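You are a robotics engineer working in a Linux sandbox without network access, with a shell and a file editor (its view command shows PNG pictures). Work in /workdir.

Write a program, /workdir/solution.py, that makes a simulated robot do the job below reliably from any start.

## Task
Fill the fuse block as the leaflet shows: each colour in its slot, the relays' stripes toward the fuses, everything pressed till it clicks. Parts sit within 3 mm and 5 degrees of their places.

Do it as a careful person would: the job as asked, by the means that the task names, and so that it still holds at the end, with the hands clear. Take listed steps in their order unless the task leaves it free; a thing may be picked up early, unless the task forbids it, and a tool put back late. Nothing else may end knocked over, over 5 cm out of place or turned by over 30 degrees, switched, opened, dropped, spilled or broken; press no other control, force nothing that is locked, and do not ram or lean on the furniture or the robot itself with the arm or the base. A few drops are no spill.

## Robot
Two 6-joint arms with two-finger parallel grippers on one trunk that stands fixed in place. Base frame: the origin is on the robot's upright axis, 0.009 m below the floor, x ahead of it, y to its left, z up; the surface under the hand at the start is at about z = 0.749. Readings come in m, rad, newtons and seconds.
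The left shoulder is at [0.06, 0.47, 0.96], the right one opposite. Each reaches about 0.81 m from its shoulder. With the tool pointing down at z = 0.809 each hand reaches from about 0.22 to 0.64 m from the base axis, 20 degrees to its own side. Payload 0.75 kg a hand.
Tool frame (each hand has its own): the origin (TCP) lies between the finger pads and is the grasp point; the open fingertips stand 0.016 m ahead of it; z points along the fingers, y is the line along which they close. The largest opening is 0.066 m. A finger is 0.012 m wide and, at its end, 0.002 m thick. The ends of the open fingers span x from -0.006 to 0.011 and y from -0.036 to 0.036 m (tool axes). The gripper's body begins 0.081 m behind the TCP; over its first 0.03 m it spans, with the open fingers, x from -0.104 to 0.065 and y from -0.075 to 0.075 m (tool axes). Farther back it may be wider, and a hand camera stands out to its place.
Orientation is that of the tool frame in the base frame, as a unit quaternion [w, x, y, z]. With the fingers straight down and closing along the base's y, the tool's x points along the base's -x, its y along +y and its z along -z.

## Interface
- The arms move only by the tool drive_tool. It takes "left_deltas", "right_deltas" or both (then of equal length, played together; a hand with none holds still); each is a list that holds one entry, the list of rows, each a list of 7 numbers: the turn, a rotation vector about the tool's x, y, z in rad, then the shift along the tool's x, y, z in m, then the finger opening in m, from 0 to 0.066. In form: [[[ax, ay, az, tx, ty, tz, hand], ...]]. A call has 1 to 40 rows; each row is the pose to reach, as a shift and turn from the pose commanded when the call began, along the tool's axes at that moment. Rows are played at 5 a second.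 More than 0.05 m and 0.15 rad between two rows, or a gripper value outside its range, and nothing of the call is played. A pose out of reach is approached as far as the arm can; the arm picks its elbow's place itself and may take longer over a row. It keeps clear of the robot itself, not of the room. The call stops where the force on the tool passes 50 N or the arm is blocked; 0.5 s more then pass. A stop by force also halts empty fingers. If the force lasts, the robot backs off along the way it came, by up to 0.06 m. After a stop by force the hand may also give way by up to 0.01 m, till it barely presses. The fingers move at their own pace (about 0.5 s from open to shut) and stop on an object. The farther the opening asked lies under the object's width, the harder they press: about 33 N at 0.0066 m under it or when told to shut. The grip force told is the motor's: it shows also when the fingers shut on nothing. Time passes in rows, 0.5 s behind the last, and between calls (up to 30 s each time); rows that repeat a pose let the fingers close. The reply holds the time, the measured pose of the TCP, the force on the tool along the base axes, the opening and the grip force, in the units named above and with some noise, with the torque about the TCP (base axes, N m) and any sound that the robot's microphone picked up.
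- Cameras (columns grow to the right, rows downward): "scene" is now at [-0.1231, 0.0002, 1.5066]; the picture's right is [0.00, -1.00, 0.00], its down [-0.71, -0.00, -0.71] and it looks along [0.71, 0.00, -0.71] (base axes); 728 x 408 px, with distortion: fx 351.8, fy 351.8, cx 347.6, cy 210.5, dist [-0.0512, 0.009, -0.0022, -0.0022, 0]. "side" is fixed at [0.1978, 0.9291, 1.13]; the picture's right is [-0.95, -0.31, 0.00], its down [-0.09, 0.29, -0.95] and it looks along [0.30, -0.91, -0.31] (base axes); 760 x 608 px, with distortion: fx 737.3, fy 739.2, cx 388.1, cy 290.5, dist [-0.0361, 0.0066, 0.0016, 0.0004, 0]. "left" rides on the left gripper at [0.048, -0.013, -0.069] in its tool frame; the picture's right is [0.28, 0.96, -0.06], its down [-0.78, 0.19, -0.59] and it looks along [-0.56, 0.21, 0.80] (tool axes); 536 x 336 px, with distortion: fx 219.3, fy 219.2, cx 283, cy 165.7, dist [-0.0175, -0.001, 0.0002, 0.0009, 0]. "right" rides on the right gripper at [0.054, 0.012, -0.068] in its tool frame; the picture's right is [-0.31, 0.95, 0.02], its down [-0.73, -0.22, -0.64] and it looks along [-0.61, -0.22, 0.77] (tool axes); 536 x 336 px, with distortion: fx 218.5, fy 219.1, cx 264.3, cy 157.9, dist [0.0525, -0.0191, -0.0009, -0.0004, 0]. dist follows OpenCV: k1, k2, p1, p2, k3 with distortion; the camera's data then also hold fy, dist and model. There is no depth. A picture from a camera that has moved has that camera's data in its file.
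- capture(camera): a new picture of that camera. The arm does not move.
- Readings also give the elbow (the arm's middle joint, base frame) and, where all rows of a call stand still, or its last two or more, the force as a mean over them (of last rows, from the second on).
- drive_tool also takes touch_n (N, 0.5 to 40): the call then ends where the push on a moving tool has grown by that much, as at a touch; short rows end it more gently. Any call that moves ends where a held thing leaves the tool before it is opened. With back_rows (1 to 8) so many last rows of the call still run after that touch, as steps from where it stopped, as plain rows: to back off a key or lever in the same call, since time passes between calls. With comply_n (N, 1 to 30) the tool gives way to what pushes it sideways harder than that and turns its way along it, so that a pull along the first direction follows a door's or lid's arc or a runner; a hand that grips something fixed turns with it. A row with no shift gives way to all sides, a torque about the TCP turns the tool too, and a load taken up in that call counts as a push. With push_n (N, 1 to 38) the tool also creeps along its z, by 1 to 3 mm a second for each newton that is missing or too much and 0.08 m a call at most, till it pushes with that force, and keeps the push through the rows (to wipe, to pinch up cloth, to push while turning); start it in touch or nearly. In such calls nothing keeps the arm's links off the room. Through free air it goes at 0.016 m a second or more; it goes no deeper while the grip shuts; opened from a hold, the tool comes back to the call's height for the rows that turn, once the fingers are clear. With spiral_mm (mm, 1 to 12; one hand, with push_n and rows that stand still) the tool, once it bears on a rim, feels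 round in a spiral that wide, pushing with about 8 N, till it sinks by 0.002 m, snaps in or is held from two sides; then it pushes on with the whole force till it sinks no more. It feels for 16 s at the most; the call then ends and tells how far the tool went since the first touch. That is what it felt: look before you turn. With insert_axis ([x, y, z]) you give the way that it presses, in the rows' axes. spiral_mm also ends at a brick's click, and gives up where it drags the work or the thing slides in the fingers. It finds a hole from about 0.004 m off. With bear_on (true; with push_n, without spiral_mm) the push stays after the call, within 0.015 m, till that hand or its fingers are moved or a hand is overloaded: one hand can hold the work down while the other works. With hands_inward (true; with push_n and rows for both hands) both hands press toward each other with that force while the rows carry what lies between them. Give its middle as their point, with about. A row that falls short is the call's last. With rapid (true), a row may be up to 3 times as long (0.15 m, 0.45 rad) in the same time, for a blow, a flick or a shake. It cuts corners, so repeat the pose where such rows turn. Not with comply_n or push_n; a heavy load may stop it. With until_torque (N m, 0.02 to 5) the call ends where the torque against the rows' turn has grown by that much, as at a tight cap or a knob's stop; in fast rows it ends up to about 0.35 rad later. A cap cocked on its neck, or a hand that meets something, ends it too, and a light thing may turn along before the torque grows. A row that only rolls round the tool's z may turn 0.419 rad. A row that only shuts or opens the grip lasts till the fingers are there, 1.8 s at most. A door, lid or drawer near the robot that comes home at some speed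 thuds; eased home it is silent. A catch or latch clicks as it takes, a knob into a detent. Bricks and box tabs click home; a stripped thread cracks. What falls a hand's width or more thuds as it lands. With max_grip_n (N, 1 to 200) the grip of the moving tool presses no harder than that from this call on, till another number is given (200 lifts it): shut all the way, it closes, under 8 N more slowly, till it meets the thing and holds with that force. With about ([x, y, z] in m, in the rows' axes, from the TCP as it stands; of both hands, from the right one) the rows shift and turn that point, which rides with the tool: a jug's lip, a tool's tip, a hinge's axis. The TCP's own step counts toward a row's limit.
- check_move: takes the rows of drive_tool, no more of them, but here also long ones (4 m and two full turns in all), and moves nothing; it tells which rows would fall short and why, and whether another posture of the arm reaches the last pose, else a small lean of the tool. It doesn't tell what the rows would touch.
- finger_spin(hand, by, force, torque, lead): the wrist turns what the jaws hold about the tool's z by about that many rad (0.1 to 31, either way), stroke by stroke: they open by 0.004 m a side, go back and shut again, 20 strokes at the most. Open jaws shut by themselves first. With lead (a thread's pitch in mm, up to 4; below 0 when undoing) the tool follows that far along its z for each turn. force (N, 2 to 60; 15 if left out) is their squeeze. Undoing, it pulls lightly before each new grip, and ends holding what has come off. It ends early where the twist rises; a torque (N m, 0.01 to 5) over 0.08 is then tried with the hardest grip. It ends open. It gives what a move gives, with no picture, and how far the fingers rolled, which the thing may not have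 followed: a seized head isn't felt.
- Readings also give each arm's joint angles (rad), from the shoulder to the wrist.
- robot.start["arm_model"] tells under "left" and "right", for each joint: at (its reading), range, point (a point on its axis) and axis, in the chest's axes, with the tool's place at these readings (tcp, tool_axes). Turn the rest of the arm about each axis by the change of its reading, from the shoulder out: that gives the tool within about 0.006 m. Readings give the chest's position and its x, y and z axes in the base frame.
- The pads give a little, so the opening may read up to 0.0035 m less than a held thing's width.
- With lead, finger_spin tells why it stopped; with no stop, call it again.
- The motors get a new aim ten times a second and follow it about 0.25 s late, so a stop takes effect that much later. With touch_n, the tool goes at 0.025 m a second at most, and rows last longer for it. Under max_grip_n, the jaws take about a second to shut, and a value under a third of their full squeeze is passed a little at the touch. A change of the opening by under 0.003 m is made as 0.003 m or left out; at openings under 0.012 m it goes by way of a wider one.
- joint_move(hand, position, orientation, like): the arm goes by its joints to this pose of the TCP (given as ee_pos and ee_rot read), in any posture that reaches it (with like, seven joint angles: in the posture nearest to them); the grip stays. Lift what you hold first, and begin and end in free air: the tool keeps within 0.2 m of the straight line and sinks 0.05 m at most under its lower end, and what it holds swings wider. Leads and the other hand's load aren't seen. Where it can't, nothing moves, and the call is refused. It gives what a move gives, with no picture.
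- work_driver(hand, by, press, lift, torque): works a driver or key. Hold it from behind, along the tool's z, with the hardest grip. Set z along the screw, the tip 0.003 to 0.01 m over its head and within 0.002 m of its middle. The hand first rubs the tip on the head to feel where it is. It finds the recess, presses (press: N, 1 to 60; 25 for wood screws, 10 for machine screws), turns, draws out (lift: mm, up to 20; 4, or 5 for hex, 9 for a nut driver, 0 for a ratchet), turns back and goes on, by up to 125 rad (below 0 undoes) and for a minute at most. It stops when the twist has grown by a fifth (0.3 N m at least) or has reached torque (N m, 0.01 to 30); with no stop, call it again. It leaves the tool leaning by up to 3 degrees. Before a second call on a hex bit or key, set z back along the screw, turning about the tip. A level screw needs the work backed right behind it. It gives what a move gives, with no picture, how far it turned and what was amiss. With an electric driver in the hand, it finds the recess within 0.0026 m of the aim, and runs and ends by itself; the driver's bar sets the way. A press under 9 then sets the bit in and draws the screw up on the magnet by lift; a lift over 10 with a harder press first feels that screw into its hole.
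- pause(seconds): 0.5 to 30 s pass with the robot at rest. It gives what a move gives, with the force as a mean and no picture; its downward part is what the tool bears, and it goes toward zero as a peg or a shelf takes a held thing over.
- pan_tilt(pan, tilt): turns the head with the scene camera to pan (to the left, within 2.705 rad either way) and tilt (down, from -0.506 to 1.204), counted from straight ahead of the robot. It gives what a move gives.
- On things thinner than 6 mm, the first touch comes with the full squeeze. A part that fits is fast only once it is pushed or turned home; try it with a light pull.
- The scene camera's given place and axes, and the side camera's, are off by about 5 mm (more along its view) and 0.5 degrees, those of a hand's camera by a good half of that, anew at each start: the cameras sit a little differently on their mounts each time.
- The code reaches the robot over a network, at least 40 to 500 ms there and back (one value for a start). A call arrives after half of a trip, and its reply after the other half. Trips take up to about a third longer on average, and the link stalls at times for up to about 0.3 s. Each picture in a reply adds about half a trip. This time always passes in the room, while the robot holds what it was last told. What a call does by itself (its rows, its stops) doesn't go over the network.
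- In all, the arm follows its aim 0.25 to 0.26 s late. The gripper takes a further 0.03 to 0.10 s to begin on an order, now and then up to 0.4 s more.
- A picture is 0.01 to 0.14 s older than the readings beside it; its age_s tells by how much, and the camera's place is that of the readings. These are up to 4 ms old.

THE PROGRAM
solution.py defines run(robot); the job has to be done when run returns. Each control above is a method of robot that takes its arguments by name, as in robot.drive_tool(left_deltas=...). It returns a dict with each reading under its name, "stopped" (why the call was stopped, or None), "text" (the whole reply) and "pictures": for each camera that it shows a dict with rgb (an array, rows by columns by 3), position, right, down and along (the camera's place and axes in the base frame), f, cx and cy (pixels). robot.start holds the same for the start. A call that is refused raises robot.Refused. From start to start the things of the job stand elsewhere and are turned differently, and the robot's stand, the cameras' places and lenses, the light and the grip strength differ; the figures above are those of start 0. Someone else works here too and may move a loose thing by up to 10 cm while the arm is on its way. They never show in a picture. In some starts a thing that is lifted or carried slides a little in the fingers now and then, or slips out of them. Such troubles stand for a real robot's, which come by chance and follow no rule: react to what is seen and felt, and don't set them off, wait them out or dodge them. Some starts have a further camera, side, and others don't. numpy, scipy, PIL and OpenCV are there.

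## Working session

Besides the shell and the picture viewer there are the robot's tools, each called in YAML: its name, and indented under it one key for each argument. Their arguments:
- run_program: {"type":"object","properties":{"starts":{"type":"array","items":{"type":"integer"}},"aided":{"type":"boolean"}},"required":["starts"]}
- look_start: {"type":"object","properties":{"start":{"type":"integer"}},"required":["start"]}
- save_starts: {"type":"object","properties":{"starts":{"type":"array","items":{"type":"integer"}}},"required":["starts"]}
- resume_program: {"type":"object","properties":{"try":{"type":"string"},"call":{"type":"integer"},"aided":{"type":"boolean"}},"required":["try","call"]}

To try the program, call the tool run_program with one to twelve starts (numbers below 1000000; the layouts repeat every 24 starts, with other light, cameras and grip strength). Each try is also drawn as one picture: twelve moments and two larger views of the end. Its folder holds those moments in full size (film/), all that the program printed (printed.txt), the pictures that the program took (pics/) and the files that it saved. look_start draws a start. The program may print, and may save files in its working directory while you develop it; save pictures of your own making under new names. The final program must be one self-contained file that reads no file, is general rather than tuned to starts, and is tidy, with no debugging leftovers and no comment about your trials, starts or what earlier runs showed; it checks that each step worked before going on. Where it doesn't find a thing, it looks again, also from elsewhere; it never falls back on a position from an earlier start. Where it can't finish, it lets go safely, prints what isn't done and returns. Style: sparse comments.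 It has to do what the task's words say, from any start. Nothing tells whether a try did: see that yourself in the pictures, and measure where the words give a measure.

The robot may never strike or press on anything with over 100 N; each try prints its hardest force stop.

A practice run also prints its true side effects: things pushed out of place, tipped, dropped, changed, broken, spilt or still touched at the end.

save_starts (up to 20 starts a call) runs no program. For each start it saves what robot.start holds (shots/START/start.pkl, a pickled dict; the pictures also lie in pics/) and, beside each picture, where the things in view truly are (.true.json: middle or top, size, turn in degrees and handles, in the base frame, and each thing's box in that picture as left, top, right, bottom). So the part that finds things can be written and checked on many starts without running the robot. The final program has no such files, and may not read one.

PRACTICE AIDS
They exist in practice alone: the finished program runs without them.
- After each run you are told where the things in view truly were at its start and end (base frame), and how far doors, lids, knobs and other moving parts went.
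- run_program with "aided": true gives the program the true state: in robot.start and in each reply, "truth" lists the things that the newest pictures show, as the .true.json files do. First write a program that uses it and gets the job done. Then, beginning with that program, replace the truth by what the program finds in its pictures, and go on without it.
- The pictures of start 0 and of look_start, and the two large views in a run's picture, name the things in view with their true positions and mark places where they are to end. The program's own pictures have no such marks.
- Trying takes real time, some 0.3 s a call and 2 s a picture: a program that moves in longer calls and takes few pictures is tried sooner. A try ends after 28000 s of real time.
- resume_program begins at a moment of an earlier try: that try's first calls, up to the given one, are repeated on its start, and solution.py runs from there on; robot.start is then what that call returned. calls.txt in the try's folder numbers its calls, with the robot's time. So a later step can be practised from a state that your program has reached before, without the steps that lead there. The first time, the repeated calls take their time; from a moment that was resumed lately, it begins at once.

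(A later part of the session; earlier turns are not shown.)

```bash
cd /workdir && cat src/60_plan.py
```

```text
# ---------------------------------------------------------------- choosing grips and stopovers

PAD = np.array([(x, 0, z) for x, z in grid(np.arange(-9, 10), np.arange(3.5, 16)) if abs(x - 0.5) < 10.6 - 0.32 * z]) * MM
SLANTS = np.array([0, 10, 20, 28, 34, 38, 41, 44, 47, 50, 54, 60, 70, 80, 90, 100, 110, 120, 128, 135, 142, 160, 180])
PLAIN_SLANTS = 0, 20, 38, 44, 50, 70, 90, 110, 135
STOPOVER, AWKWARD, HOPELESS = 4, 12, 30
PICK_GAPS, SEAT_GAP = (0.006, 0.013), (0.004,)
SEAT_LEAN, MOST_TILT = 11 * DEG, 63 * DEG
# The tool's poses in a part's frame; the plain ones are a few that stand for all.
Grips = collections.namedtuple("Grips", "poses width cost firm plain")
Take = collections.namedtuple("Take", "cost arm approach opening grip width firm askew")


def pinch(frame, face, width, across, along, firm=True, slants=SLANTS):
    """Grips that close along a frame's y on two faces."""
    slants, offsets = np.r_[slants, -slants[1:]], grid(across, [0], along) * MM
    turns = np.concatenate([tool_turn(0, slants * DEG, on_top) for on_top in (True, False)])[:, None]
    poses = pose(turns, offsets - turns @ PAD_MIDDLE).reshape(-1, 4, 4)
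    pad = apply(poses, PAD)[..., ::2]
    touch = ramp((face - abs(pad)).min(-1), -0.5 * MM, 0.5 * MM)
    middle = (pad * touch[..., None]).sum(1) / (touch.sum(1, keepdims=True) + 1e-6)
    cost = 2.5 * (1 - touch.sum(1) / touch.sum(1).max()) + 120 * abs(middle[:, 0]) + 50 * abs(middle[:, 1] + 0.002 * firm)
    plain = np.outer(np.tile(np.isin(abs(slants), PLAIN_SLANTS), 2), np.arange(len(offsets)) == norm(offsets).argmin())
    return Grips(frame @ poses, np.full(len(cost), width), cost + 3 * (not firm), np.full(len(cost), firm), plain.ravel())


@functools.cache
def grips_of(kind):
    """Every way to hold a kind of part: by its sides, or less firmly between its top and the blades' tips."""
    x, y, z = kind.half
    endways, length = pose(rot_x(np.pi / 2), -UP * kind.travel / 2), 2 * z + kind.travel
    if kind is FUSE:
        sets = [pinch(pose(rot_z(np.pi / 2)), (y, z), 2 * x, np.arange(-4, 4.1, 1), (-4, -1, 2, 5)),
                pinch(pose(), (x, z), 2 * y, [0], (-1, 2, 5))]
        sets += [pinch(endways @ pose(rot_y(flip), [side, 0, 0]), (0.004, 0.002), length, (-2, 0, 2), np.arange(1, 5),
                       False, SLANTS[:10]) for side in (-0.007, 0.007) for flip in (0, np.pi)]
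    elif kind is RELAY:
        sets = [pinch(pose(rot_z(a)), (x, z), 2 * y, (-8, -4, 0, 4, 8), (-1, 3, 7)) for a in (0, np.pi / 2)]
    else:
        sets = [pinch(pose(rot_z(a)), (0.003, z), 2 * y, (-3, 0, 3), (0.1 * z / MM, 0.5 * z / MM))
                for a in np.arange(0, 180, 15) * DEG]
    if kind in (RELAY, CAN):
        sets += [pinch(endways @ pose(rot_y(a)), (0.009, 0.009), length, (-3, 0, 3), (-4,), False, SLANTS[:11])
                 for a in np.arange(4) * np.pi / 2]
    return Grips(*map(np.concatenate, zip(*sets)))


def grips_askew(part):
    """Grips from all round, however they meet the faces; they only serve to shift a part as it lies."""
    sets = []
    for yaw in np.arange(0, 180, 7.5) * DEG:
        frame = inv(part.T) @ pose(rot_z(yaw), part.T[:3, 3])
        x, y, z = apply(inv(frame), part.kind.shape.points).T
        y = y[abs(x) < 0.008]
        sets.append(pinch(frame @ pose(p=[0, (y.max() + y.min()) / 2, 0]), (0.008, z.max()), np.ptp(y), (-9, -3, 0, 3, 9),
                          z.max() / MM * np.array([0, 0.3, 0.6]), False, np.arange(0, 58, 4)))
    grips = Grips(*map(np.concatenate, zip(*sets)))
    return grips._replace(cost=grips.cost + 2)


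def effort(rig, arm, T, width, boxes, lean, gaps, pushing=False):
    """What it costs to have the tool at these poses, leaning by up to `lean` if it must: costs, poses, openings."""
    cost, opening = np.full(len(T), np.inf), width + gaps[0]
    T, angle = arm.lean_to_reach(T)
    i = np.flatnonzero((angle <= lean) & (T[:, 2, 2] < -np.cos(MOST_TILT)))
    q = arm.solve(T[i])
    slack = np.minimum(arm.slack(q), arm.slack(arm.solve(shifted(T[i], UP * 0.03))))
    i, q, slack = i[slack > 0.01], q[slack > 0.01], slack[slack > 0.01]
    room = rig.clearance(arm.body(q, width[i]), boxes, 0, 0.008) if pushing and len(i) else 1
    for play in gaps * (len(i) > 0):
        span = np.minimum(width[i] * (1 + np.sin(angle[i])) + play, OPEN)
        room = np.minimum(room, rig.clearance(arm.body(q, span), boxes, rig.table - SUPPORT_GIVE, 0.008))
        price = np.interp(room, [-0.003, 0, 0.003, 0.008], [15, 2.5, 0.2, 0], np.inf) + 150 * (gaps[-1] - play)
        price += 15 * angle[i] + ramp(slack, 0.15, 0.01) + 4.5 * pushing * ramp(arm.strength(q), 38, 12)
        opening[i], cost[i] = np.where(price < cost[i], span, opening[i]), np.minimum(price, cost[i])
    return cost, T, opening


def resting(kind):
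    """The turns in which a part can be set down, and the risk of each."""
    sides = {FUSE: (0, 180), RELAY: (0, 90, 180, 270), CAN: range(0, 360, 30), CAP: ()}[kind]
    faces = [(rot_x(np.pi / 2) @ rot_z(roll * DEG), 0) for roll in sides] + [(np.eye(3), 6 * (kind is RELAY))] * (kind in (RELAY, CAP))
    yaws = np.arange(0, 360, 30 if kind.round else 20) * DEG
    return np.concatenate([rot_z(yaws) @ R for R, _ in faces]), np.repeat([risk for _, risk in faces], len(yaws))


def homes_of(seat):
    return pose(p=SEATS[seat] + UP * SOCKETS[seat].half[2]) @ SOCKETS[seat].same


class Route:
    """The ways into a seat once the earlier ones are filled, straight or by way of a free spot on the table."""

    def __init__(self, rig, seat, earlier=(), haste=0):
        self.rig, self.kind, self.seat, self.grips = rig, SOCKETS[seat], seat, grips_of(SOCKETS[seat])
        self.homes, self.haste, self.takes = homes_of(seat), haste, {}
        self.neighbours = [SOCKETS[other].body.boxes(rig.block() @ homes_of(other)[0])[0] for other in earlier]
        self.finish = {arm: self.seating(arm, self.grips).min(0) + self.grips.cost for arm in rig.arms}

    def efforts(self, arm, places, grips, wanted, lean=0.0, gaps=(0.012,), but=None):
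        """The cost of each wanted pair of a place of the part and a grip."""
        down = places[:, 2, :3] @ grips.poses[:, :3, 2].T < -np.cos(MOST_TILT)
        i, j = np.nonzero(wanted & down)
        cost, boxes = np.full(down.shape, np.inf), self.rig.obstacles(but) + self.neighbours
        for k in np.array_split(np.arange(len(i)), len(i) // 700 + 1):
            T = places[i[k]] @ grips.poses[j[k]]
            cost[i[k], j[k]] = effort(self.rig, arm, T, grips.width[j[k]], boxes, lean, gaps, gaps is SEAT_GAP)[0]
        return cost

    def seating(self, arm, grips):
        cost = self.efforts(arm, self.rig.block() @ self.homes, grips, grips.firm & (grips.cost < 2.5), SEAT_LEAN, SEAT_GAP)
        return cost + 1.5 * (1 - unit(apply(grips.poses, arm.eye()[:3, 3]))[:, 2])

    def stopovers(self):
        """Poses on the table and what the rest of the way costs from each."""
        rig, grips = self.rig, self.grips
        spots = grid(np.arange(0.27, 0.46, 0.01), np.arange(-0.2, 0.21, 0.01), [rig.table + 0.01])
        room = rig.clearance((spots[:, None], np.zeros(1)), rig.obstacles(), 0, 0.065)
        spot = spots[np.argmax(6 * room - np.max([norm(spots - arm.shoulder) for arm in rig.arms], 0))]
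        turns, risk = resting(self.kind)
        places = pose(turns, spot)
        places[:, 2, 3] = rig.table - (turns[:, 2] @ self.kind.shape.corners.T).min(1)
        onward = HOPELESS + np.random.rand(len(places))
        for arm, finish in self.finish.items():
            cost = self.efforts(arm, places, grips, self.promising(places, grips, finish)) + finish
            onward = np.minimum(onward, cost.min(1))
        moves = np.hstack([(self.efforts(arm, places, grips, grips.plain) + grips.cost / 2)[:, grips.plain] for arm in rig.arms])
        for _ in range(3):
            onward = np.minimum(onward, (moves + (moves.T + onward + risk + STOPOVER).min(1)).min(1))
        return places, onward + risk + STOPOVER

    def promising(self, places, grips, cost):
        """For each place, some of the cheaper grips that keep the fingertips off the table."""
        tips = apply(grips.poses, finger_points(FINGER[:1, 0]))
        fit = (np.einsum("pi,gti->pgt", places[:, 2, :3], tips).min(2) + places[:, 2, 3:] > self.rig.table) & np.isfinite(cost)
        fit &= places[:, 2, :3] @ grips.poses[:, :3, 2].T < -0.6
        return fit & (np.where(fit, cost, np.inf).argsort(1).argsort(1) < 15000 // len(places))

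    def stopovers_for(self, part, askew):
        places, onward = self.stopovers
        alike = places[:, 2, :3] @ part.T[2, :3]
        return places, onward + self.haste + 100 * askew * (alike.max() - alike)

    def best_take(self, part, askew):
        grips = grips_askew(part) if askew else self.grips
        lean, options = (20 if self.kind is RELAY and not askew else 7) * DEG, []
        takes = {arm: self.efforts(arm, part.T[None], grips, True, lean, PICK_GAPS, part)[0] for arm in self.rig.arms}
        blind = askew or self.kind is CAN and part.T[2, 2] > 0.8  # a standing can hides its blades
        for arm, take in takes.items():
            take += sum(2 * ramp(norm((grips.poses - failed)[:, :3, :3]).max(1), 0.3, 0) for failed in part.failed)
            options.append((take + (np.inf if blind else self.finish[arm]), arm))
        if min(cost.min() for cost, _ in options) > min((take + grips.cost).min() for take in takes.values()) + STOPOVER:
            places, onward = self.stopovers_for(part, askew)
            best = np.argsort(onward)[:60]
            for arm, take in takes.items():
                put = self.efforts(arm, places[best], grips, self.promising(places[best], grips, take + grips.cost))
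                options.append(((put + onward[best, None]).min(0) + take + grips.cost, arm))
        cost, arm = min(options, key=lambda option: option[0].min())
        i = cost.argmin()
        _, T, opening = effort(self.rig, arm, part.T @ grips.poses[[i]], grips.width[[i]], self.rig.obstacles(part), lean, PICK_GAPS)
        return Take(cost[i], arm, inv(part.T) @ T[0], opening[0], grips.poses[i], grips.width[i], grips.firm[i] and not blind, askew)

    def start(self, part):
        """The best way to take a part."""
        if part not in self.takes:
            takes = [self.best_take(part, False)]
            if takes[0].cost > AWKWARD:
                takes.append(self.best_take(part, True))
            self.takes[part] = min(takes, key=lambda take: take.cost)
        return self.takes[part]

    def hindrance(self, part):
        """The loose part that is most in the way of taking this one, or None."""
        rig, others = self.rig, [other for other in self.rig.parts if other is not part]
        cost, parts, rig.parts = self.start(part).cost, rig.parts, [part]
        take = min((self.best_take(part, askew) for askew in (False, True)), key=lambda take: take.cost)
        rig.parts = parts
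        if take.cost + 2 * STOPOVER < cost:
            balls = take.arm.body(take.arm.solve(part.T @ take.approach), take.opening)
            return min(others, key=lambda other: rig.clearance(balls, other.kind.shape.boxes(other.T), 0))
        return None

    def destination(self, hold, seat_allowed):
        """Where a held part goes next: its home in the block's frame, or else a pose on the table."""
        grip = Grips(*(np.array([value]) for value in (inv(hold.T), hold.take.width, 0, hold.take.firm and seat_allowed, True)))
        seating = self.seating(hold.arm, grip)[:, 0]
        if norm(gap(hold.take.grip, grip.poses[0]) / np.repeat([0.003, 0.07], 3)) < 1:
            seating = np.minimum(seating, self.seating(hold.arm, grip._replace(poses=hold.take.grip[None]))[:, 0] + 1)
        if seating.min() > STOPOVER:
            places, onward = self.stopovers_for(hold.part, hold.take.askew)
            put = self.efforts(hold.arm, shifted(places, UP * 0.002), grip, True, 3 * DEG)[:, 0] + onward
            if put.min() < seating.min():
                return None, places[put.argmin()]
        return self.homes[seating.argmin()] if np.isfinite(seating.min()) else None, None
```

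```bash
cd /workdir && cat src/70_hold.py src/dbg.py
```

```text
# ---------------------------------------------------------------- handling a part

STEADY, SLIPPED = [0.0005, 0.0005, 0.0005, 0.003, 0.003, 0.003], [0.002, 0.0006, 0.002, 0.005, 0.02, 0.005]
WOBBLY = [0.0015, 0.0015, 0.002, 0.05, 0.05, 0.02]
PUSHES = 12, 20, 27, 33, 38, 43
ENGAGED = 0.0068  # a part that stands higher than this has not found its slots


class Hold:
    """A part in a hand; T is its pose in the tool frame."""

    def __init__(self, rig, part, take):
        self.rig, self.part, self.kind, self.take = rig, part, part.kind, take
        self.arm, self.T = take.arm, inv(take.grip)
        self.thinnest = 2 * self.kind.half.min() - 0.004 if take.askew else take.width - 0.005

    def pose(self):
        return self.arm.tool() @ self.T

    def find(self):
        """The part's pose as the hand sees it from just above."""
        views, T = [self.rig.snap(self.arm)], self.part.T
        shifts = grid(range(-9, 10), range(-9, 10), [0]) * MM
        rough = shifted(T, shifts[np.argmax(rate(self.kind.body, views, T[None], shifts) - 10 * norm(shifts))])
        near, far = (refine(self.kind.shape, views, start, [0.0015] * 3 + [0.003] * 3, self.rig.fixtures(), reaches, 0.0003)
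                     for start, reaches in ((T, (3, 2, 2)), (rough, (5, 3, 2))))
        T, share = far if far[1] > near[1] + 0.14 else near
        note("  hover", round(share, 2), mm(T[:3, 3] - self.part.T[:3, 3]), film(views[0], self.kind, T))
        if share < 0.3:
            raise Trouble("the part is not where it was seen")
        return T

    def pick(self):
        rig, arm, part, take = self.rig, self.arm, self.part, self.take
        rig.use(arm)
        arm.grip = take.opening
        rig.go(arm, arm.posture(shifted(part.T @ take.approach, UP * 0.034)))
        grasp = self.find() @ take.approach
        arm.settle(shifted(grasp, UP * 0.018), 0.0012, 3)
        arm.settle(grasp, 0.0015, 2, 0.006, 0.001)
        arm.jaws(0.0, max_grip_n=6 if take.askew else 200)
        note("  shut", mm(arm.width - take.width), mm(gap(arm.tool(), grasp)))
        square = not take.askew and norm(gap(take.grip, take.approach)[3:]) < 0.1
        if not self.thinnest < arm.width < take.width + (0.003 if square else 0.011):
            arm.jaws(take.opening)
            arm.withdraw()
            raise Trouble("the grip missed")
        self.T = pose(p=(apply(inv(arm.tool()) @ grasp, PAD_MIDDLE) - PAD_MIDDLE) * [1, 0, 1]) @ self.T
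        rig.parts.remove(part)
        arm.hold = self
        arm.rise(0.045)
        self.feel()
        if not take.askew:
            self.examine(check_stripe=True)

    def leave(self, T):
        """Notes the part as loose again, at about this pose."""
        self.part.T, self.part.checked, self.part.failed, self.arm.hold = T, False, [], None
        self.rig.parts.append(self.part)

    def feel(self):
        """Checks that the part is still in the fingers."""
        rig, arm = self.rig, self.arm
        if arm.width < self.thinnest or "left the" in arm.reply["text"]:
            arm.jaws(0.0)
            if arm.width < 0.004:
                falls = shifted(self.pose(), -np.outer(np.arange(0, 0.5, 0.002), UP))
                room = rig.clearance((falls[:, None, :3, 3], np.array([self.kind.half[2]])), rig.fixtures())
                self.leave(falls[np.argmax(room < 0.003)])
                raise Trouble("the part slipped out")
            if arm.width < self.thinnest:
                self.thinnest = 0.004
                raise Trouble("the part has turned in the fingers")

    def carry(self, T):
        """Takes the part to a pose in free air."""
        self.rig.use(self.arm)
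        try:
            self.rig.go(self.arm, self.arm.posture(T @ inv(self.T)))
        finally:
            self.feel()

    def examine(self, check_stripe=False):
        """Measures how the part sits in the fingers; returns the view."""
        kind, view = self.kind, self.rig.snap(self.arm)
        views = [view.placed(self.arm.eye())]
        T, share = refine(kind.shape, views, self.T, STEADY, reaches=(5, 4, 3, 2), play=0.0002)
        if share < 0.6:
            slides = pose(p=PAD_MIDDLE) @ pose(rot_y(np.arange(-40, 41, 2.5) * DEG)) @ pose(p=-PAD_MIDDLE) @ self.T
            shifts = grid(np.arange(-8, 9), [0], np.arange(-8, 9)) * MM
            scores = rate(kind.shape, views, slides, shifts) - 8 * norm(shifts) - abs(np.linspace(-0.2, 0.2, len(slides)))[:, None]
            i, j = divmod(scores.argmax(), len(shifts))
            slid, better = refine(kind.shape, views, shifted(slides[i], shifts[j]), SLIPPED, play=0.0002)
            note("    wide", round(share, 2), round(better, 2), mm(gap(self.T, slid)))
            if better > share + 0.15:
                T, share = slid, better
        if check_stripe and kind is RELAY and share > 0.5:
            turned = T @ pose(rot_z(np.arange(4) * np.pi / 2))
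            stripes = [Part(kind, U, share, views, ()).stripe for U in turned]
            stripes[0] < max(stripes) and note("    stripes", np.round(stripes, 2))
            T = turned[np.argmax(stripes)] if max(stripes) > 0.3 and stripes[0] < -0.3 else T
        note("  held", round(share, 2), mm(T[:3, 3] - self.T[:3, 3]), (turn_of(T[:3, :3] @ self.T[:3, :3].T) / DEG).round(1), film(views[0], kind, T))
        self.T = T
        return view

    def release(self):
        """Opens the fingers as far as the things around allow, and lifts them off."""
        rig, arm, plays = self.rig, self.arm, np.arange(4, 13) * MM
        spans = np.minimum(OPEN, max(arm.width + 0.001, self.take.width) + plays)
        room = [rig.clearance(arm.body(arm.q, span), rig.obstacles(self.part), 0) for span in spans]
        arm.jaws(spans[np.argmax(np.minimum(room, plays / 2) + plays / 10)])
        note("  release", mm(arm.grip - spans[0] + 0.004), mm(room))
        arm.hold = None
        arm.withdraw()

    def set_down(self, place):
        arm = self.arm
        self.carry(shifted(place, UP * 0.03))
        arm.settle(shifted(place, UP * 0.006) @ inv(self.T), 0.002, 2)
        arm.line(shifted(place, -UP * 0.001) @ inv(self.T), 0.003)
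        self.feel()
        note("  down", mm(self.pose()[:3, 3] - place[:3, 3]))
        self.leave(place)
        self.release()

    def height(self):
        """How far the part's body stands above the block."""
        return apply(self.pose(), -UP * self.kind.half[2])[2] - self.rig.state[2]

    def over(self, home, height):
        """The tool's pose that has the blades' tips over their slots."""
        goal, tips = shifted(self.rig.block() @ home, UP * height), UP * self.kind.shape.corners[:, 2].min()
        T = goal @ inv(self.T)
        for _ in range(3):
            T = self.arm.lean_to_reach(T[None])[0][0]
            T = shifted(T, apply(goal, tips) - apply(T @ self.T, tips))
        return T

    def sight(self):
        """Measures the part and the block in one picture; False if the block is not where it should be."""
        view = self.examine()
        self.rig.unsettle_block(0.001)
        before = self.rig.state[:4].copy()
        count = self.rig.see_block(view, [apply(self.pose(), self.kind.shape.corners)])
        note("  block", count, round(self.rig.surprise, 1), mm(self.rig.state[:4] - before))
        return count > 0

    def tell(self, home):
        note("  height", mm(self.height() - self.kind.travel), mm(apply(inv(self.rig.block() @ home) @ self.pose(), UP * self.kind.shape.corners[:, 2].min())[:2]), self.arm.clicked)

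    def feed(self, home):
        """Lowers the blades into the mouths of their slots, feeling about if need be; False if they stay on top."""
        arm, travel = self.arm, self.kind.travel
        arm.settle(self.over(home, travel + 0.0035), 0.0007, 3)
        arm.settle(self.over(home, travel), 0.0008, 3, 0.002)
        arm.line(self.over(home, travel - 0.006), 0.002)
        self.tell(home)
        for radius, enough in ((0.0015, 0.003), (0.003, 0.002), (0.0045, 0.0012)):
            if arm.clicked or self.height() < travel - enough:
                return True
            a = np.linspace(0, 4 * np.pi, 20)
            circle = np.c_[np.cos(a), np.sin(a), 0 * a] * radius * np.minimum(1, 1.5 * np.sin(a / 4))[:, None]
            arm.follow(arm.posture(shifted(self.over(home, travel - 0.006), circle)), 1)
            self.tell(home)
        return self.height() < travel - 0.001

    def press(self):
        """Pushes the part home, turning it to and fro while its blades bind."""
        arm = self.arm
        first, step, count, free = (1, 7 * DEG, 3, 0.0035) if self.kind is CAN else (3, 2.5 * DEG, 1, 0.005)
        arm.bear_down(PUSHES[:first])
        tool, axis = arm.tool(), pose(p=self.pose()[:3, 3])
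        for angle in grid(range(1, count + 1), (step, -step)).prod(1):
            if arm.clicked or self.height() < free:
                break
            arm.line(axis @ pose(rot_z(angle)) @ inv(axis) @ tool, 0.008, push=PUSHES[first - 1] * 0.7)
            note("  TWIST", round(angle / DEG), mm(self.height()))
        arm.bear_down(PUSHES[first:5 if self.height() < ENGAGED else 3])
        arm.relax()

    def insert(self, home):
        """Puts the part into its socket, so far that it stands by itself, and lets go; True if it clicked."""
        rig, arm, travel = self.rig, self.arm, self.kind.travel
        for aside in (0, 0, 0.0012, -0.0012):
            self.carry(shifted(rig.block() @ home, UP * (travel + 0.036)))
            if not self.sight():
                rig.relocate_block(arm)
                self.carry(shifted(rig.block() @ home, UP * (travel + 0.036)))
            arm.line(self.over(home, travel + 0.009))
            self.feel()
            self.sight()
            arm.clicked = False
            if self.feed(shifted(home, [0, aside, 0])):
                self.press()
                if not arm.clicked:
                    self.feel()
                    self.examine()
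                    self.tell(home)
                if arm.clicked or -0.0045 < self.height() < ENGAGED and self.pose()[2, 2] > np.cos(12 * DEG):
                    self.release()
                    return arm.clicked
            note("  FAILED")
            arm.rise(0.03)
            rig.unsettle_block(0.003)
        raise Trouble("the part would not go in")


def tamp(rig, seat, tries):
    """Presses on the part in a seat with the shut fingertips, in another posture each try; True if it clicks."""
    tips = np.outer(np.interp(TOOL_TURNS[:, 2, 0], (-0.05, 0.05), FINGER[0, 2:0:-1]), [1, 0, 0]) + UP * FINGER[0, 0]
    poses = pose(TOOL_TURNS, apply(rig.block(), SEATS[seat] + UP * 2 * SOCKETS[seat].half[2])) @ pose(p=-tips)
    touches, costs = inv(rig.block()) @ poses, np.zeros((2, len(poses)))
    for cost, arm in zip(costs, rig.arms):
        q = arm.solve(poses)
        cost += effort(rig, arm, shifted(poses, UP * 0.004), np.zeros(len(poses)), rig.obstacles(), 0, SEAT_GAP)[0]
        cost += 6 * poses[:, 2, 2] + 0.3 * abs(q - arm.q).max(1) + 6 * ramp(arm.strength(q), 50, 15)
    for _ in range(tries):
        i, j = divmod(costs.argmin(), len(poses))
        if np.isfinite(costs[i, j]) and press_top(rig, rig.arms[i], seat, touches[j]):
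            return True
        costs[i] += 0.5 + 3 * ramp(norm(TOOL_TURNS - TOOL_TURNS[j]).max(1), 1, 0)
    return False


def press_top(rig, arm, seat, touch):
    kind = SOCKETS[seat]
    rig.use(arm)
    arm.grip = OPEN / 2
    rig.go(arm, arm.posture(shifted(rig.block() @ touch, UP * (kind.travel + 0.02))))
    rig.unsettle_block(0.002)
    view = rig.snap(arm)
    rig.see_block(view)
    places = shifted(rig.block() @ homes_of(seat)[0], np.outer((0.001, 0.004, 0.008), UP))
    share = max(refine(kind.body, [view], T, WOBBLY, play=0.0003)[1] for T in places)
    note("  TAMP", round(share, 2), film(view, kind, places[0]))
    if share < 0.48:
        raise Trouble(f"the {kind.name} does not stand in its seat")
    arm.grip, arm.clicked = 0.0, False
    for height in (kind.travel + 0.002, ENGAGED + 0.001):
        arm.settle(shifted(rig.block() @ touch, UP * height), 0.001, 3)
    arm.line(rig.block() @ touch, 0.003)
    # The harder the push, the deeper the part has to stand, lest the tips slide off it.
    heights = (kind.travel - 0.002, ENGAGED + 0.001, ENGAGED) + ((0.005,) if kind is FUSE else (ENGAGED, ENGAGED))
    for force, height in zip(PUSHES[1:], heights):
        miss = apply(inv(rig.block()) @ arm.tool(), PAD_MIDDLE) - apply(touch, PAD_MIDDLE)
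        note("    tips", mm(miss))
        if arm.reply["stopped"] or (abs(miss) > [*0.6 * kind.half[:2], height]).any():
            break
        arm.bear_down([force])
    note("  TAMPED", arm.clicked, mm(arm.tool()[:3, 3] - (rig.block() @ touch)[:3, 3]))
    arm.relax()
    arm.rise(0.03)
    return arm.clicked


import pickle, time, traceback
np.set_printoptions(precision=4, suppress=True, linewidth=170)
LOG = []
class Spy:
    def __init__(s, robot):
        s.r = robot; s.start = robot.start; s.Refused = robot.Refused; s.truth = robot.start.get('truth'); s.n = 0; s.last=dict(robot.start); SPY[0] = s
    def __getattr__(s, name):
        def f(**kw):
            r = getattr(s.r, name)(**kw); s.n += 1
            s.truth = r.get('truth', s.truth); s.last.update(r)
            odd = [l for l in r['text'].split('\n') if not l.startswith(('time_s', 'left_', 'right_', 'chest', 'head', 'taken', 'stops so far')) and 'joints allow' not in l]
            if odd: note('   #', name, odd)
            return r
        return f
def near(robot, p):
    t = min(robot.truth, key=lambda t: norm(np.array(t['centre']) - p) + (t['name']=='fuse block'))
    return t
def mm(v): return (np.asarray(v) * 1e3).round(1)
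NOTES = []
SPY = [None]
def note(*a):
    s = SPY[0]
    line = (f"{s.n} {s.last['time_s']} " if s else '') + ' '.join(str(x) for x in a)
    if s: open('notes.txt', 'a').write(line + '\n')
    else: print(line)
import io
class Pk(pickle.Pickler):
    def persistent_id(s, o):
        if isinstance(o, type) and globals().get(o.__name__) is o and o.__module__ == Pk.__module__: return 'g:' + o.__name__
        if type(o).__name__ in ('Spy', 'Fake'): return 'robot'
        if type(o).__name__ == 'Kind': return 'k:' + o.name
    def reducer_override(s, o):
        if isinstance(o, View): return object.__new__, (View,), {k: v for k, v in o.__dict__.items() if k not in ('lab', 'edges', 'tints', 'hsv')}
        return NotImplemented
class Un(pickle.Unpickler):
    def persistent_load(s, p): return SPY[0] if p == 'robot' else globals()[p[2:]] if p[0] == 'g' else globals()[p[2:].upper()]
import gzip
def save(o, path):
    with gzip.open(path, 'wb', 1) as f: Pk(f).dump(o)
def load(path): return Un(gzip.open(path, 'rb')).load()

FILM = []; T0 = time.time()
def describe(p): return f"{COLOURS[p.colour]}-{p.kind.name}({p.T[0,3]:.2f},{p.T[1,3]:.2f},t{np.arccos(np.clip(p.T[2,2],-1,1))/DEG:.0f},w{p.worth:.2f})"
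def draw(a,shape,v,T,f=lambda u:u,col=(255,0,255)):
    u,n,w=outline(shape,v,T)
    for p in f(u[w>.1]): cv2.circle(a,tuple(np.round(np.clip(p,-999,999)*8).astype(int).tolist()),6,col,-1,cv2.LINE_AA,3)
def crop(v,p,fits=(),size=160,half=.032,text=''):
    u=v.project(p); k=size/2/(v.f[0]*half/max(.02,v.depth(p)))
    a=cv2.warpAffine(v.rgb,np.c_[np.eye(2)*k,size/2-u*k],(size,size),flags=cv2.INTER_CUBIC)
    for sh,T in fits: draw(a,sh,v,T,lambda x:(x-u)*k+size/2)
    cv2.putText(a,text,(2,12),0,.42,(0,0,0),3);cv2.putText(a,text,(2,12),0,.42,(255,255,255),1); return a
def film(view, kind, T):
    v = copy.copy(view); v.paints = None; v.arm = v.arm and v.arm.name
    v.rgb = cv2.imencode('.jpg', v.rgb, [cv2.IMWRITE_JPEG_QUALITY, 96, cv2.IMWRITE_JPEG_SAMPLING_FACTOR, cv2.IMWRITE_JPEG_SAMPLING_FACTOR_444])[1]; v.hidden = cv2.imencode('.png', v.hidden)[1]
    FILM.append((v, kind, T)); return f'f{len(FILM)-1}'
CHECK = {}
def checkpoint(job, seat):
    note('==== seat', seat, SOCKETS[seat].name, COLOURS[job.colours[seat]], 'cpu', round(time.process_time()), 'wall', round(time.time() - T0), 'rss', __import__('resource').getrusage(0).ru_maxrss // 1024)
    f = io.BytesIO(); Pk(f).dump(job); CHECK[SPY[0].n] = f.getvalue()
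    if len(CHECK) > LIMIT or SPY[0].last['time_s'] - SPY[0].start['time_s'] > 2300: raise KeyboardInterrupt
real_run = run
def run(robot):
    robot = Spy(robot)
    try:
        if RESUME:
            job = Un(io.BytesIO(load(f'/workdir/runs/{RESUME[0]}/check.pkl')[RESUME[1]])).load(); robot.n = RESUME[1]
            for a in job.rig.arms: a.hold = a.popped_at = None; a.error = job.rig.state[job.rig.share[a]]
            job.rig.trays = [(TRAYS[len(s.solids) == 4], T) for s, T in job.rig.trays]
            job.rig.arms[1].partner, job.rig.arms[0].partner = job.rig.arms; job.moves = getattr(job, 'moves', collections.Counter()); job.deadline = time.time() + 1e5; job.idle = 0; job.clicked = getattr(job, 'clicked', set(job.rig.seated))
            job.work(); job.rig.use(None)
        else: real_run(robot)
    except KeyboardInterrupt: print('cut short')
    except Exception: print(traceback.format_exc())
    finally: save(FILM, 'film.pkl'); save(CHECK, 'check.pkl')
    print('steps', len(CHECK))
```

```bash
cd /workdir && cat src/80_job.py
```

```text
# ---------------------------------------------------------------- the job

STEPS, SEARCHES, PATIENCE = 10, 2, 5 * 3600
SWEEP = np.array([(0.58, 0.17), (0.44, 0.17), (0.32, 0.08), (0.3, 0.28), (0.32, 0.46), (0.45, 0.33), (0.48, 0.47),
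                  (0.57, 0.33), (0.66, 0.46), (0.69, 0.3), (0.64, 0.06)])


class Job:
    def __init__(self, robot):
        self.rig, self.deadline = Rig(robot), time.time() + PATIENCE
        self.order, self.colours, self.clicked = list(range(len(SEATS))), None, set()
        self.searches, self.moves = collections.Counter(), collections.Counter()
        self.idle = 0  # steps since a part was last picked up

    def set_up(self):
        rig, views = self.rig, []
        rig.forget()
        rig.locate_block()
        for arm in rig.arms:
            rig.calibrate(arm)
            views += self.sweep(arm, SWEEP * [1, -arm.side])
        overview = rig.overview()
        rig.see_block(overview)
        for view in views:
            view.T = rig.camera(view)
        rig.fit_leaflet(views + [overview])
        rig.trays = find_trays(rig, overview, views)
        self.colours = read_leaflet(rig)
        note("colours", self.colours)
        self.add_parts(views + [overview], collections.Counter(SOCKETS))
        far = [norm(place - rig.nearest_arm(place).shoulder) for place in apply(rig.block(), SEATS)]
        # The leaflet's steps go row by row; within a row, the awkward seats come first.
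        self.order.sort(key=lambda seat: (-SEATS[seat, 1], SOCKETS[seat] is not CAN, SOCKETS[seat] is CAP, -far[seat]))

    def open_seats(self):
        return [seat for seat in self.order if seat not in self.rig.seated]

    def suits(self, part, seat):
        return part.kind is SOCKETS[seat] and part.colour == self.colours[seat]

    def sweep(self, arm, spots, slant=0.0):
        rig, views = self.rig, []
        for spot in spots:
            side = UP + slant * rot_z(np.random.uniform(0, 2 * np.pi))[0]
            view = rig.look_at(arm, np.r_[spot, rig.table + 0.055], 0.2 - 0.05 * slant, side)
            if view:
                rig.see_block(view)
                views.append(view)
        return views

    def add_parts(self, views, wanted, colours=range(EDGY + 1), centre=0, radius=np.inf):
        """Looks in these views for so many more parts of each kind."""
        rig = self.rig
        for view in views:
            if view.paints is None:
                find_paints(rig, view)
        spots = [(0, WHITE, point) for shape, T in rig.trays if shape is TRAYS[1] for point in apply(T, POCKETS)]
        spots += spot_paints(rig, views)
        if len(wanted) == 1:
            spots += [(0, WHITE, point) for point in pale_places(rig)]
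        spots = [(strength, colour, point) for strength, colour, point in spots if colour in colours
                 and norm((point - centre)[:2]) < radius and norm(point - rig.nearest_arm(point).shoulder) < REACH]
        rig.parts = find_parts(rig, views, spots, wanted + collections.Counter(part.kind for part in rig.parts if part.worth > SURE))
        note("stock", *(describe(part) for part in rig.parts if norm((part.T[:3, 3] - centre)[:2]) < radius))

    def look_for(self, kind, colour, views, **where):
        """Checks the big things in an overview, then looks for one part in it and in these views."""
        rig = self.rig
        overview = rig.overview()
        if rig.see_block(overview) < 7:
            rig.search_block(overview, rig.state[:2], 0.12, rig.state[3] + np.arange(-36, 37, 3) * DEG)
        rig.trays = [next((old for old in rig.trays if unmoved(old[1], T)), (shape, T)) for shape, T in find_trays(rig, overview, views)]
        colours = (BLACK, WHITE) if colour >= BLACK else (RED, ORANGE, YELLOW) if colour <= YELLOW else (colour,)
        self.add_parts(views + [overview], collections.Counter({kind: 1 if where else 2}), (*colours, EDGY), **where)

    def inspect(self, arm, part):
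        """Measures a part from close by and returns it anew; if it is gone, looks around for it."""
        rig, point = self.rig, part.T[:3, 3]
        q, sight = rig.viewpoints(arm, point + UP * 0.004, 0.15)
        if len(q) < 20:
            q, sight = map(np.concatenate, zip((q, sight), rig.viewpoints(arm, point + UP * 0.004, 0.22, 0.4)))
        axis = unit(part.T[:3, 2 if abs(part.T[2, 2]) < 0.7 else 1] * [1, 1, 0]) * 0.8
        views, stale, found = [], 0.3 * np.random.rand(len(q)) * bool(part.failed), None
        for wish in (0, -axis, axis, np.cross(axis, UP), np.cross(UP, axis))[:len(q)]:
            i = np.argmin(norm(sight - unit(UP + wish)) + 0.12 * abs(q - arm.q).max(1) + stale)
            stale += 2 * ramp(norm(sight - sight[i]), 0.5, 0)
            views.append(rig.look(arm, q[i]))
            find_paints(rig, views[-1])
            if len(views) >= min(3, len(q)):
                shown = [view.around(point) for view in views]
                kinds = [kind for kind in KINDS if kind is part.kind or part.worth < 0.85 and part.colour in kind.colours]
                fits = [fit_part(rig, kind, shown, point, known=part.T) for kind in kinds]
                found = max(filter(None, fits), key=lambda fit: fit.worth, default=None)
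                if not found or found.worth > 0.65 and found.margin > 0.025 and found.plain:
                    break
        note(" inspect", arm.name, len(views), describe(part), "->", found and describe(found), found and mm(found.T[:3, 3] - point),
             found and round(found.margin, 2), found and round(getattr(found, "hue", 0)), *[film(view, (found or part).kind, (found or part).T) for view in views])
        rig.parts.remove(part)
        enough = np.interp(self.idle, (1, 3), (0.65, 0.44))
        if found and max(found.worth, found.share - 0.2) > min(0.55, enough):
            found.checked, found.failed = True, part.failed
            rig.parts = [other for other in rig.parts if not found.overlaps(other)] + [found]
            if found.worth > enough:
                return found
        if views:
            before = list(rig.parts)
            self.add_parts(views, collections.Counter({part.kind: 1}), centre=point, radius=0.06)
            if rig.parts == sorted(before, key=lambda part: -part.worth) and found in rig.parts:
                return found
            if part.worth > 0.7 and all(other in before or other.worth < SURE for other in rig.parts):
                ring = point[:2] + 0.07 * rot_z(np.arange(5) * 0.4 * np.pi)[:, :2, 0]
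                self.look_for(part.kind, part.colour, views + self.sweep(arm, ring), centre=point, radius=0.16)
        return None

    def search(self, seat):
        """Looks again for a part that is missing: first at finds that are too many, then everywhere."""
        rig, kind = self.rig, SOCKETS[seat]
        spare = [part for part in rig.parts if not part.checked and set(part.kind.colours) & set(kind.colours)
                 and sum(self.suits(part, other) for other in self.open_seats())
                 < sum((other.kind, other.colour) == (part.kind, part.colour) for other in rig.parts)]
        for part in sorted(spare, key=lambda part: part.worth):
            if part in rig.parts:
                found = self.inspect(rig.nearest_arm(part.T[:3, 3]), part)
                if found and self.suits(found, seat):
                    return
        self.searches[seat] += 1
        views = [view for arm in rig.arms for view in
                 self.sweep(arm, SWEEP * [1, -arm.side] + np.random.uniform(-0.05, 0.05, SWEEP.shape), 0.6 * (self.searches[seat] % 2))]
        self.look_for(kind, self.colours[seat], views)

    def sort_fuses(self):
        """Settles doubtful colours by how many of each are still wanted."""
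        fuses = [part for part in self.rig.parts if part.kind is FUSE and part.worth > 0.6]
        colours = [self.colours[seat] for seat in self.open_seats() if SOCKETS[seat] is FUSE]
        misses = abs(np.subtract.outer([fuse.hue for fuse in fuses], PART_HUES[colours]))
        for i, j in zip(*linear_sum_assignment(np.minimum(misses, 30) ** 2)):
            if misses[i, j] < 17:
                fuses[i].colour = colours[j]

    def choose(self, seat):
        """The part for a seat, or None; the seats that take the same sort get their share."""
        self.sort_fuses()
        seats = self.open_seats()
        parts = [part for part in self.rig.parts if self.suits(part, seat)]
        if not parts:
            return None, None
        rivals = [other for other in seats[seats.index(seat):] if self.suits(parts[0], other)]
        parts = sorted(parts, key=lambda part: -part.worth)
        sure = sum(part.worth > 0.7 for part in parts)
        routes = [Route(self.rig, other, seats[seats.index(seat):seats.index(other)], self.moves[other])
                  for other in rivals[:max(1, sure)]]
        costs = np.array([[route.start(part).cost for part in parts] for route in routes])
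        fair = np.minimum(costs, 2 * HOPELESS) + [HOPELESS * ramp(part.worth, 0.7, 0.5) for part in parts]
        fair[0] *= 1.1
        best = linear_sum_assignment(fair)[1][0]
        best = best if np.isfinite(costs[0, best]) else fair[0].argmin()
        note(" plan", *costs[0].round(1), best, describe(parts[best]))
        return parts[best], routes[0]

    def offset(self, part, seat):
        """Where a part is against its place in a seat, if it stands in that the right way round; else None."""
        home = self.rig.block() @ homes_of(seat)[0]
        miss = part.T[:3, 3] - home[:3, 3]
        stands = self.suits(part, seat) and part.kind.agree(part.T, home) and norm(miss[:2]) < 0.005
        return miss if stands and miss[2] < ENGAGED else None

    def finish_seat(self, part, seat, clicked):
        """Makes sure that a part which stands in its seat is home: it has to click, or be flush where it clicked before."""
        rig, home = self.rig, homes_of(seat)[0]
        try:
            clicked = clicked or tamp(rig, seat, 2)
        finally:
            if not clicked:
                part.T = shifted(rig.block() @ home, UP * 0.003)
                rig.parts.append(part)
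        if not clicked:
            part = seat in self.clicked and self.inspect(rig.nearest_arm(part.T[:3, 3]), part)
            miss = self.offset(part, seat) if part else None
            note("  SILENT", miss)
            if miss is None or miss[2] > 0.002:
                return
            rig.parts.remove(part)
        rig.seated[seat] = part.kind, home
        self.clicked.add(seat)
        note("SEATED", seat)

    def secure(self):
        """Where a latch was heard to let go, presses on the parts nearest to that hand until one clicks again."""
        rig = self.rig
        for arm in rig.arms:
            hand, arm.popped_at = arm.popped_at, None
            rooms = {seat: rig.clearance(hand, kind.body.boxes(rig.block() @ T), 0) for seat, (kind, T) in rig.seated.items() if hand}
            hand and note("POPPED", {seat: mm(room) for seat, room in rooms.items()})
            for seat in sorted(rooms, key=rooms.get)[:4]:
                with contextlib.suppress(Trouble):
                    if rooms[seat] > 0.025 or tamp(rig, seat, 1):
                        break

    def move(self, route, part, seat_allowed):
        """Takes a part to the route's seat or to a better place on the table."""
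        take = route.start(part)
        if np.isinf(take.cost):
            raise Trouble("there is no way to grip the part")
        hold = Hold(self.rig, part, take)
        part.failed.append(take.grip)
        note(" take", round(take.cost, 1), "tilt", round(np.arccos(-(part.T @ take.approach)[2, 2]*.99999) / DEG), round(np.arccos(-take.grip[2, 2]*.99999) / DEG),
             "lean", round(norm(gap(take.grip, take.approach)[3:]) / DEG), "askew" * take.askew, mm(apply(take.grip, PAD_MIDDLE)), mm(take.width), mm(take.opening))
        try:
            hold.pick()
            self.idle = 0
            home, place = route.destination(hold, seat_allowed)
            if home is not None:
                return self.finish_seat(part, route.seat, hold.insert(home))
        except Trouble as trouble:
            if not take.arm.hold:
                raise
            note("TROUBLE", trouble)
            place = route.destination(hold, False)[1]
        hold.set_down(part.T if place is None else place)

    def clear_away(self, part):
        seat = min(self.order, key=lambda seat: (SOCKETS[seat] is not part.kind, not self.suits(part, seat), seat in self.rig.seated))
        note("CLEAR", describe(part))
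        part = self.inspect(self.rig.nearest_arm(part.T[:3, 3]), part)
        if part and part.kind is SOCKETS[seat]:
            self.move(Route(self.rig, seat), part, False)

    def advance(self, seat):
        """Brings a part into a seat, or one step nearer to it."""
        rig = self.rig
        self.idle += 1
        for part in rig.parts:
            x, y, z = apply(inv(rig.block()), part.T[:3, 3]) - SEATS[seat]
            if z > 0 and np.hypot(x, y) < 0.045:
                if not self.suits(part, seat):
                    return self.clear_away(part)
                route = Route(rig, seat)
                break
        else:
            part, route = self.choose(seat)
        if (not part or part.worth < SURE and self.idle % 5 == 0
                or part.checked and np.isinf(route.start(part).cost) and not route.hindrance(part)):
            return self.search(seat)
        take = route.start(part)
        part = self.inspect(take.arm if np.isfinite(take.cost) else rig.nearest_arm(part.T[:3, 3]), part)
        self.sort_fuses()
        if not part or not self.suits(part, seat):
            return
        if self.offset(part, seat) is not None and not part.failed:
            rig.parts.remove(part)
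            part.failed.append(np.eye(4))
            return self.finish_seat(part, seat, False)
        hindrance = route.start(part).cost > AWKWARD and route.hindrance(part)
        if hindrance and len(hindrance.failed) < 2:
            return self.clear_away(hindrance)
        self.moves[seat] += 1
        self.move(route, part, True)

    def let_go(self):
        """Puts back whatever is still in a hand."""
        for arm in self.rig.arms:
            for _ in range(2):
                with contextlib.suppress(Trouble, self.rig.robot.Refused):
                    if arm.hold:
                        arm.hold.set_down(arm.hold.part.T)
            if arm.hold:
                arm.hold.leave(arm.hold.part.T)
                arm.jaws(OPEN)

    def attempt(self, step, *arguments):
        """Runs a step; if it fails, frees the hands and returns False."""
        try:
            step(*arguments)
            return True
        except Exception as trouble:
            note("TROUBLE", trouble, "" if isinstance(trouble, Trouble) else traceback.format_exc().replace("\n", " | "))
            print(f"A step failed: {trouble}")
            self.let_go()
            return False

    def fill(self, seats):
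        self.searches.clear()
        for seat in seats:
            self.idle = 0
            for _ in range(STEPS):
                if seat in self.rig.seated or self.searches[seat] > SEARCHES or time.time() > self.deadline:
                    break
                checkpoint(self, seat)
                self.attempt(self.advance, seat)
                self.attempt(self.secure)

    def check(self):
        """Looks over the filled seats, and reopens those whose part stands proud or is gone."""
        rig, views = self.rig, []
        for x, side in itertools.product((-0.09, 0, 0.09), (0.2, 0.9)):
            point = apply(rig.block(), [x, 0, 0.02])
            view = rig.look_at(rig.nearest_arm(point), point, 0.15, UP - side * rig.block()[:3, 1])
            if view and rig.see_block(view):
                views.append(view)
        note("final", *[film(view, FUSE, rig.block() @ homes_of(8)[0]) for view in views])
        for seat in list(rig.seated):
            kind, home = rig.seated.pop(seat)
            place, boxes = rig.block() @ home, rig.fixtures()
            shown = [view for view in views if view.shows(view.project(apply(place, kind.core))).mean() > 0.6]
            (_, flush), *raised = (refine(kind.body, shown, shifted(place, UP * height), [0.001, 0.001, 0.003] + [0.004] * 3,
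                                          boxes, (3, 2, 2), 0.0003) for height in (0, 0.004, 0.008))
            T, share = max(raised, key=lambda fit: fit[1])
            note("  check", seat, len(shown), round(flush, 2), round(share, 2), mm(T[2, 3] - place[2, 3]))
            if len(shown) > 1 and share > max(0.55, flush + 0.1) and T[2, 3] - place[2, 3] > 0.003:
                rig.parts.append(Part(kind, T, share, shown, boxes))
                rig.parts[-1].colour = self.colours[seat]
            elif len(shown) < 2 or flush > 0.43:
                rig.seated[seat] = kind, home

    def work(self):
        for row in (0, 0, 1, 1, 2, 2):
            self.fill(self.order[6 * row:6 * row + 6])
        for _ in range(2):
            checkpoint(self, 0)
            self.attempt(self.check)
            if not self.open_seats():
                break
            self.fill(self.order)


def run(robot):
    job = Job(robot)
    if any(job.attempt(job.set_up) for _ in range(3)):
        job.work()
    job.attempt(job.rig.use, None)
    for seat in job.open_seats():
        print(f"Not done: the {SOCKETS[seat].name} in row {seat // 6 + 1}, place {seat % 6 + 1}.")
    print(f"{len(job.rig.seated)} of {len(SEATS)} parts are seated.")
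```

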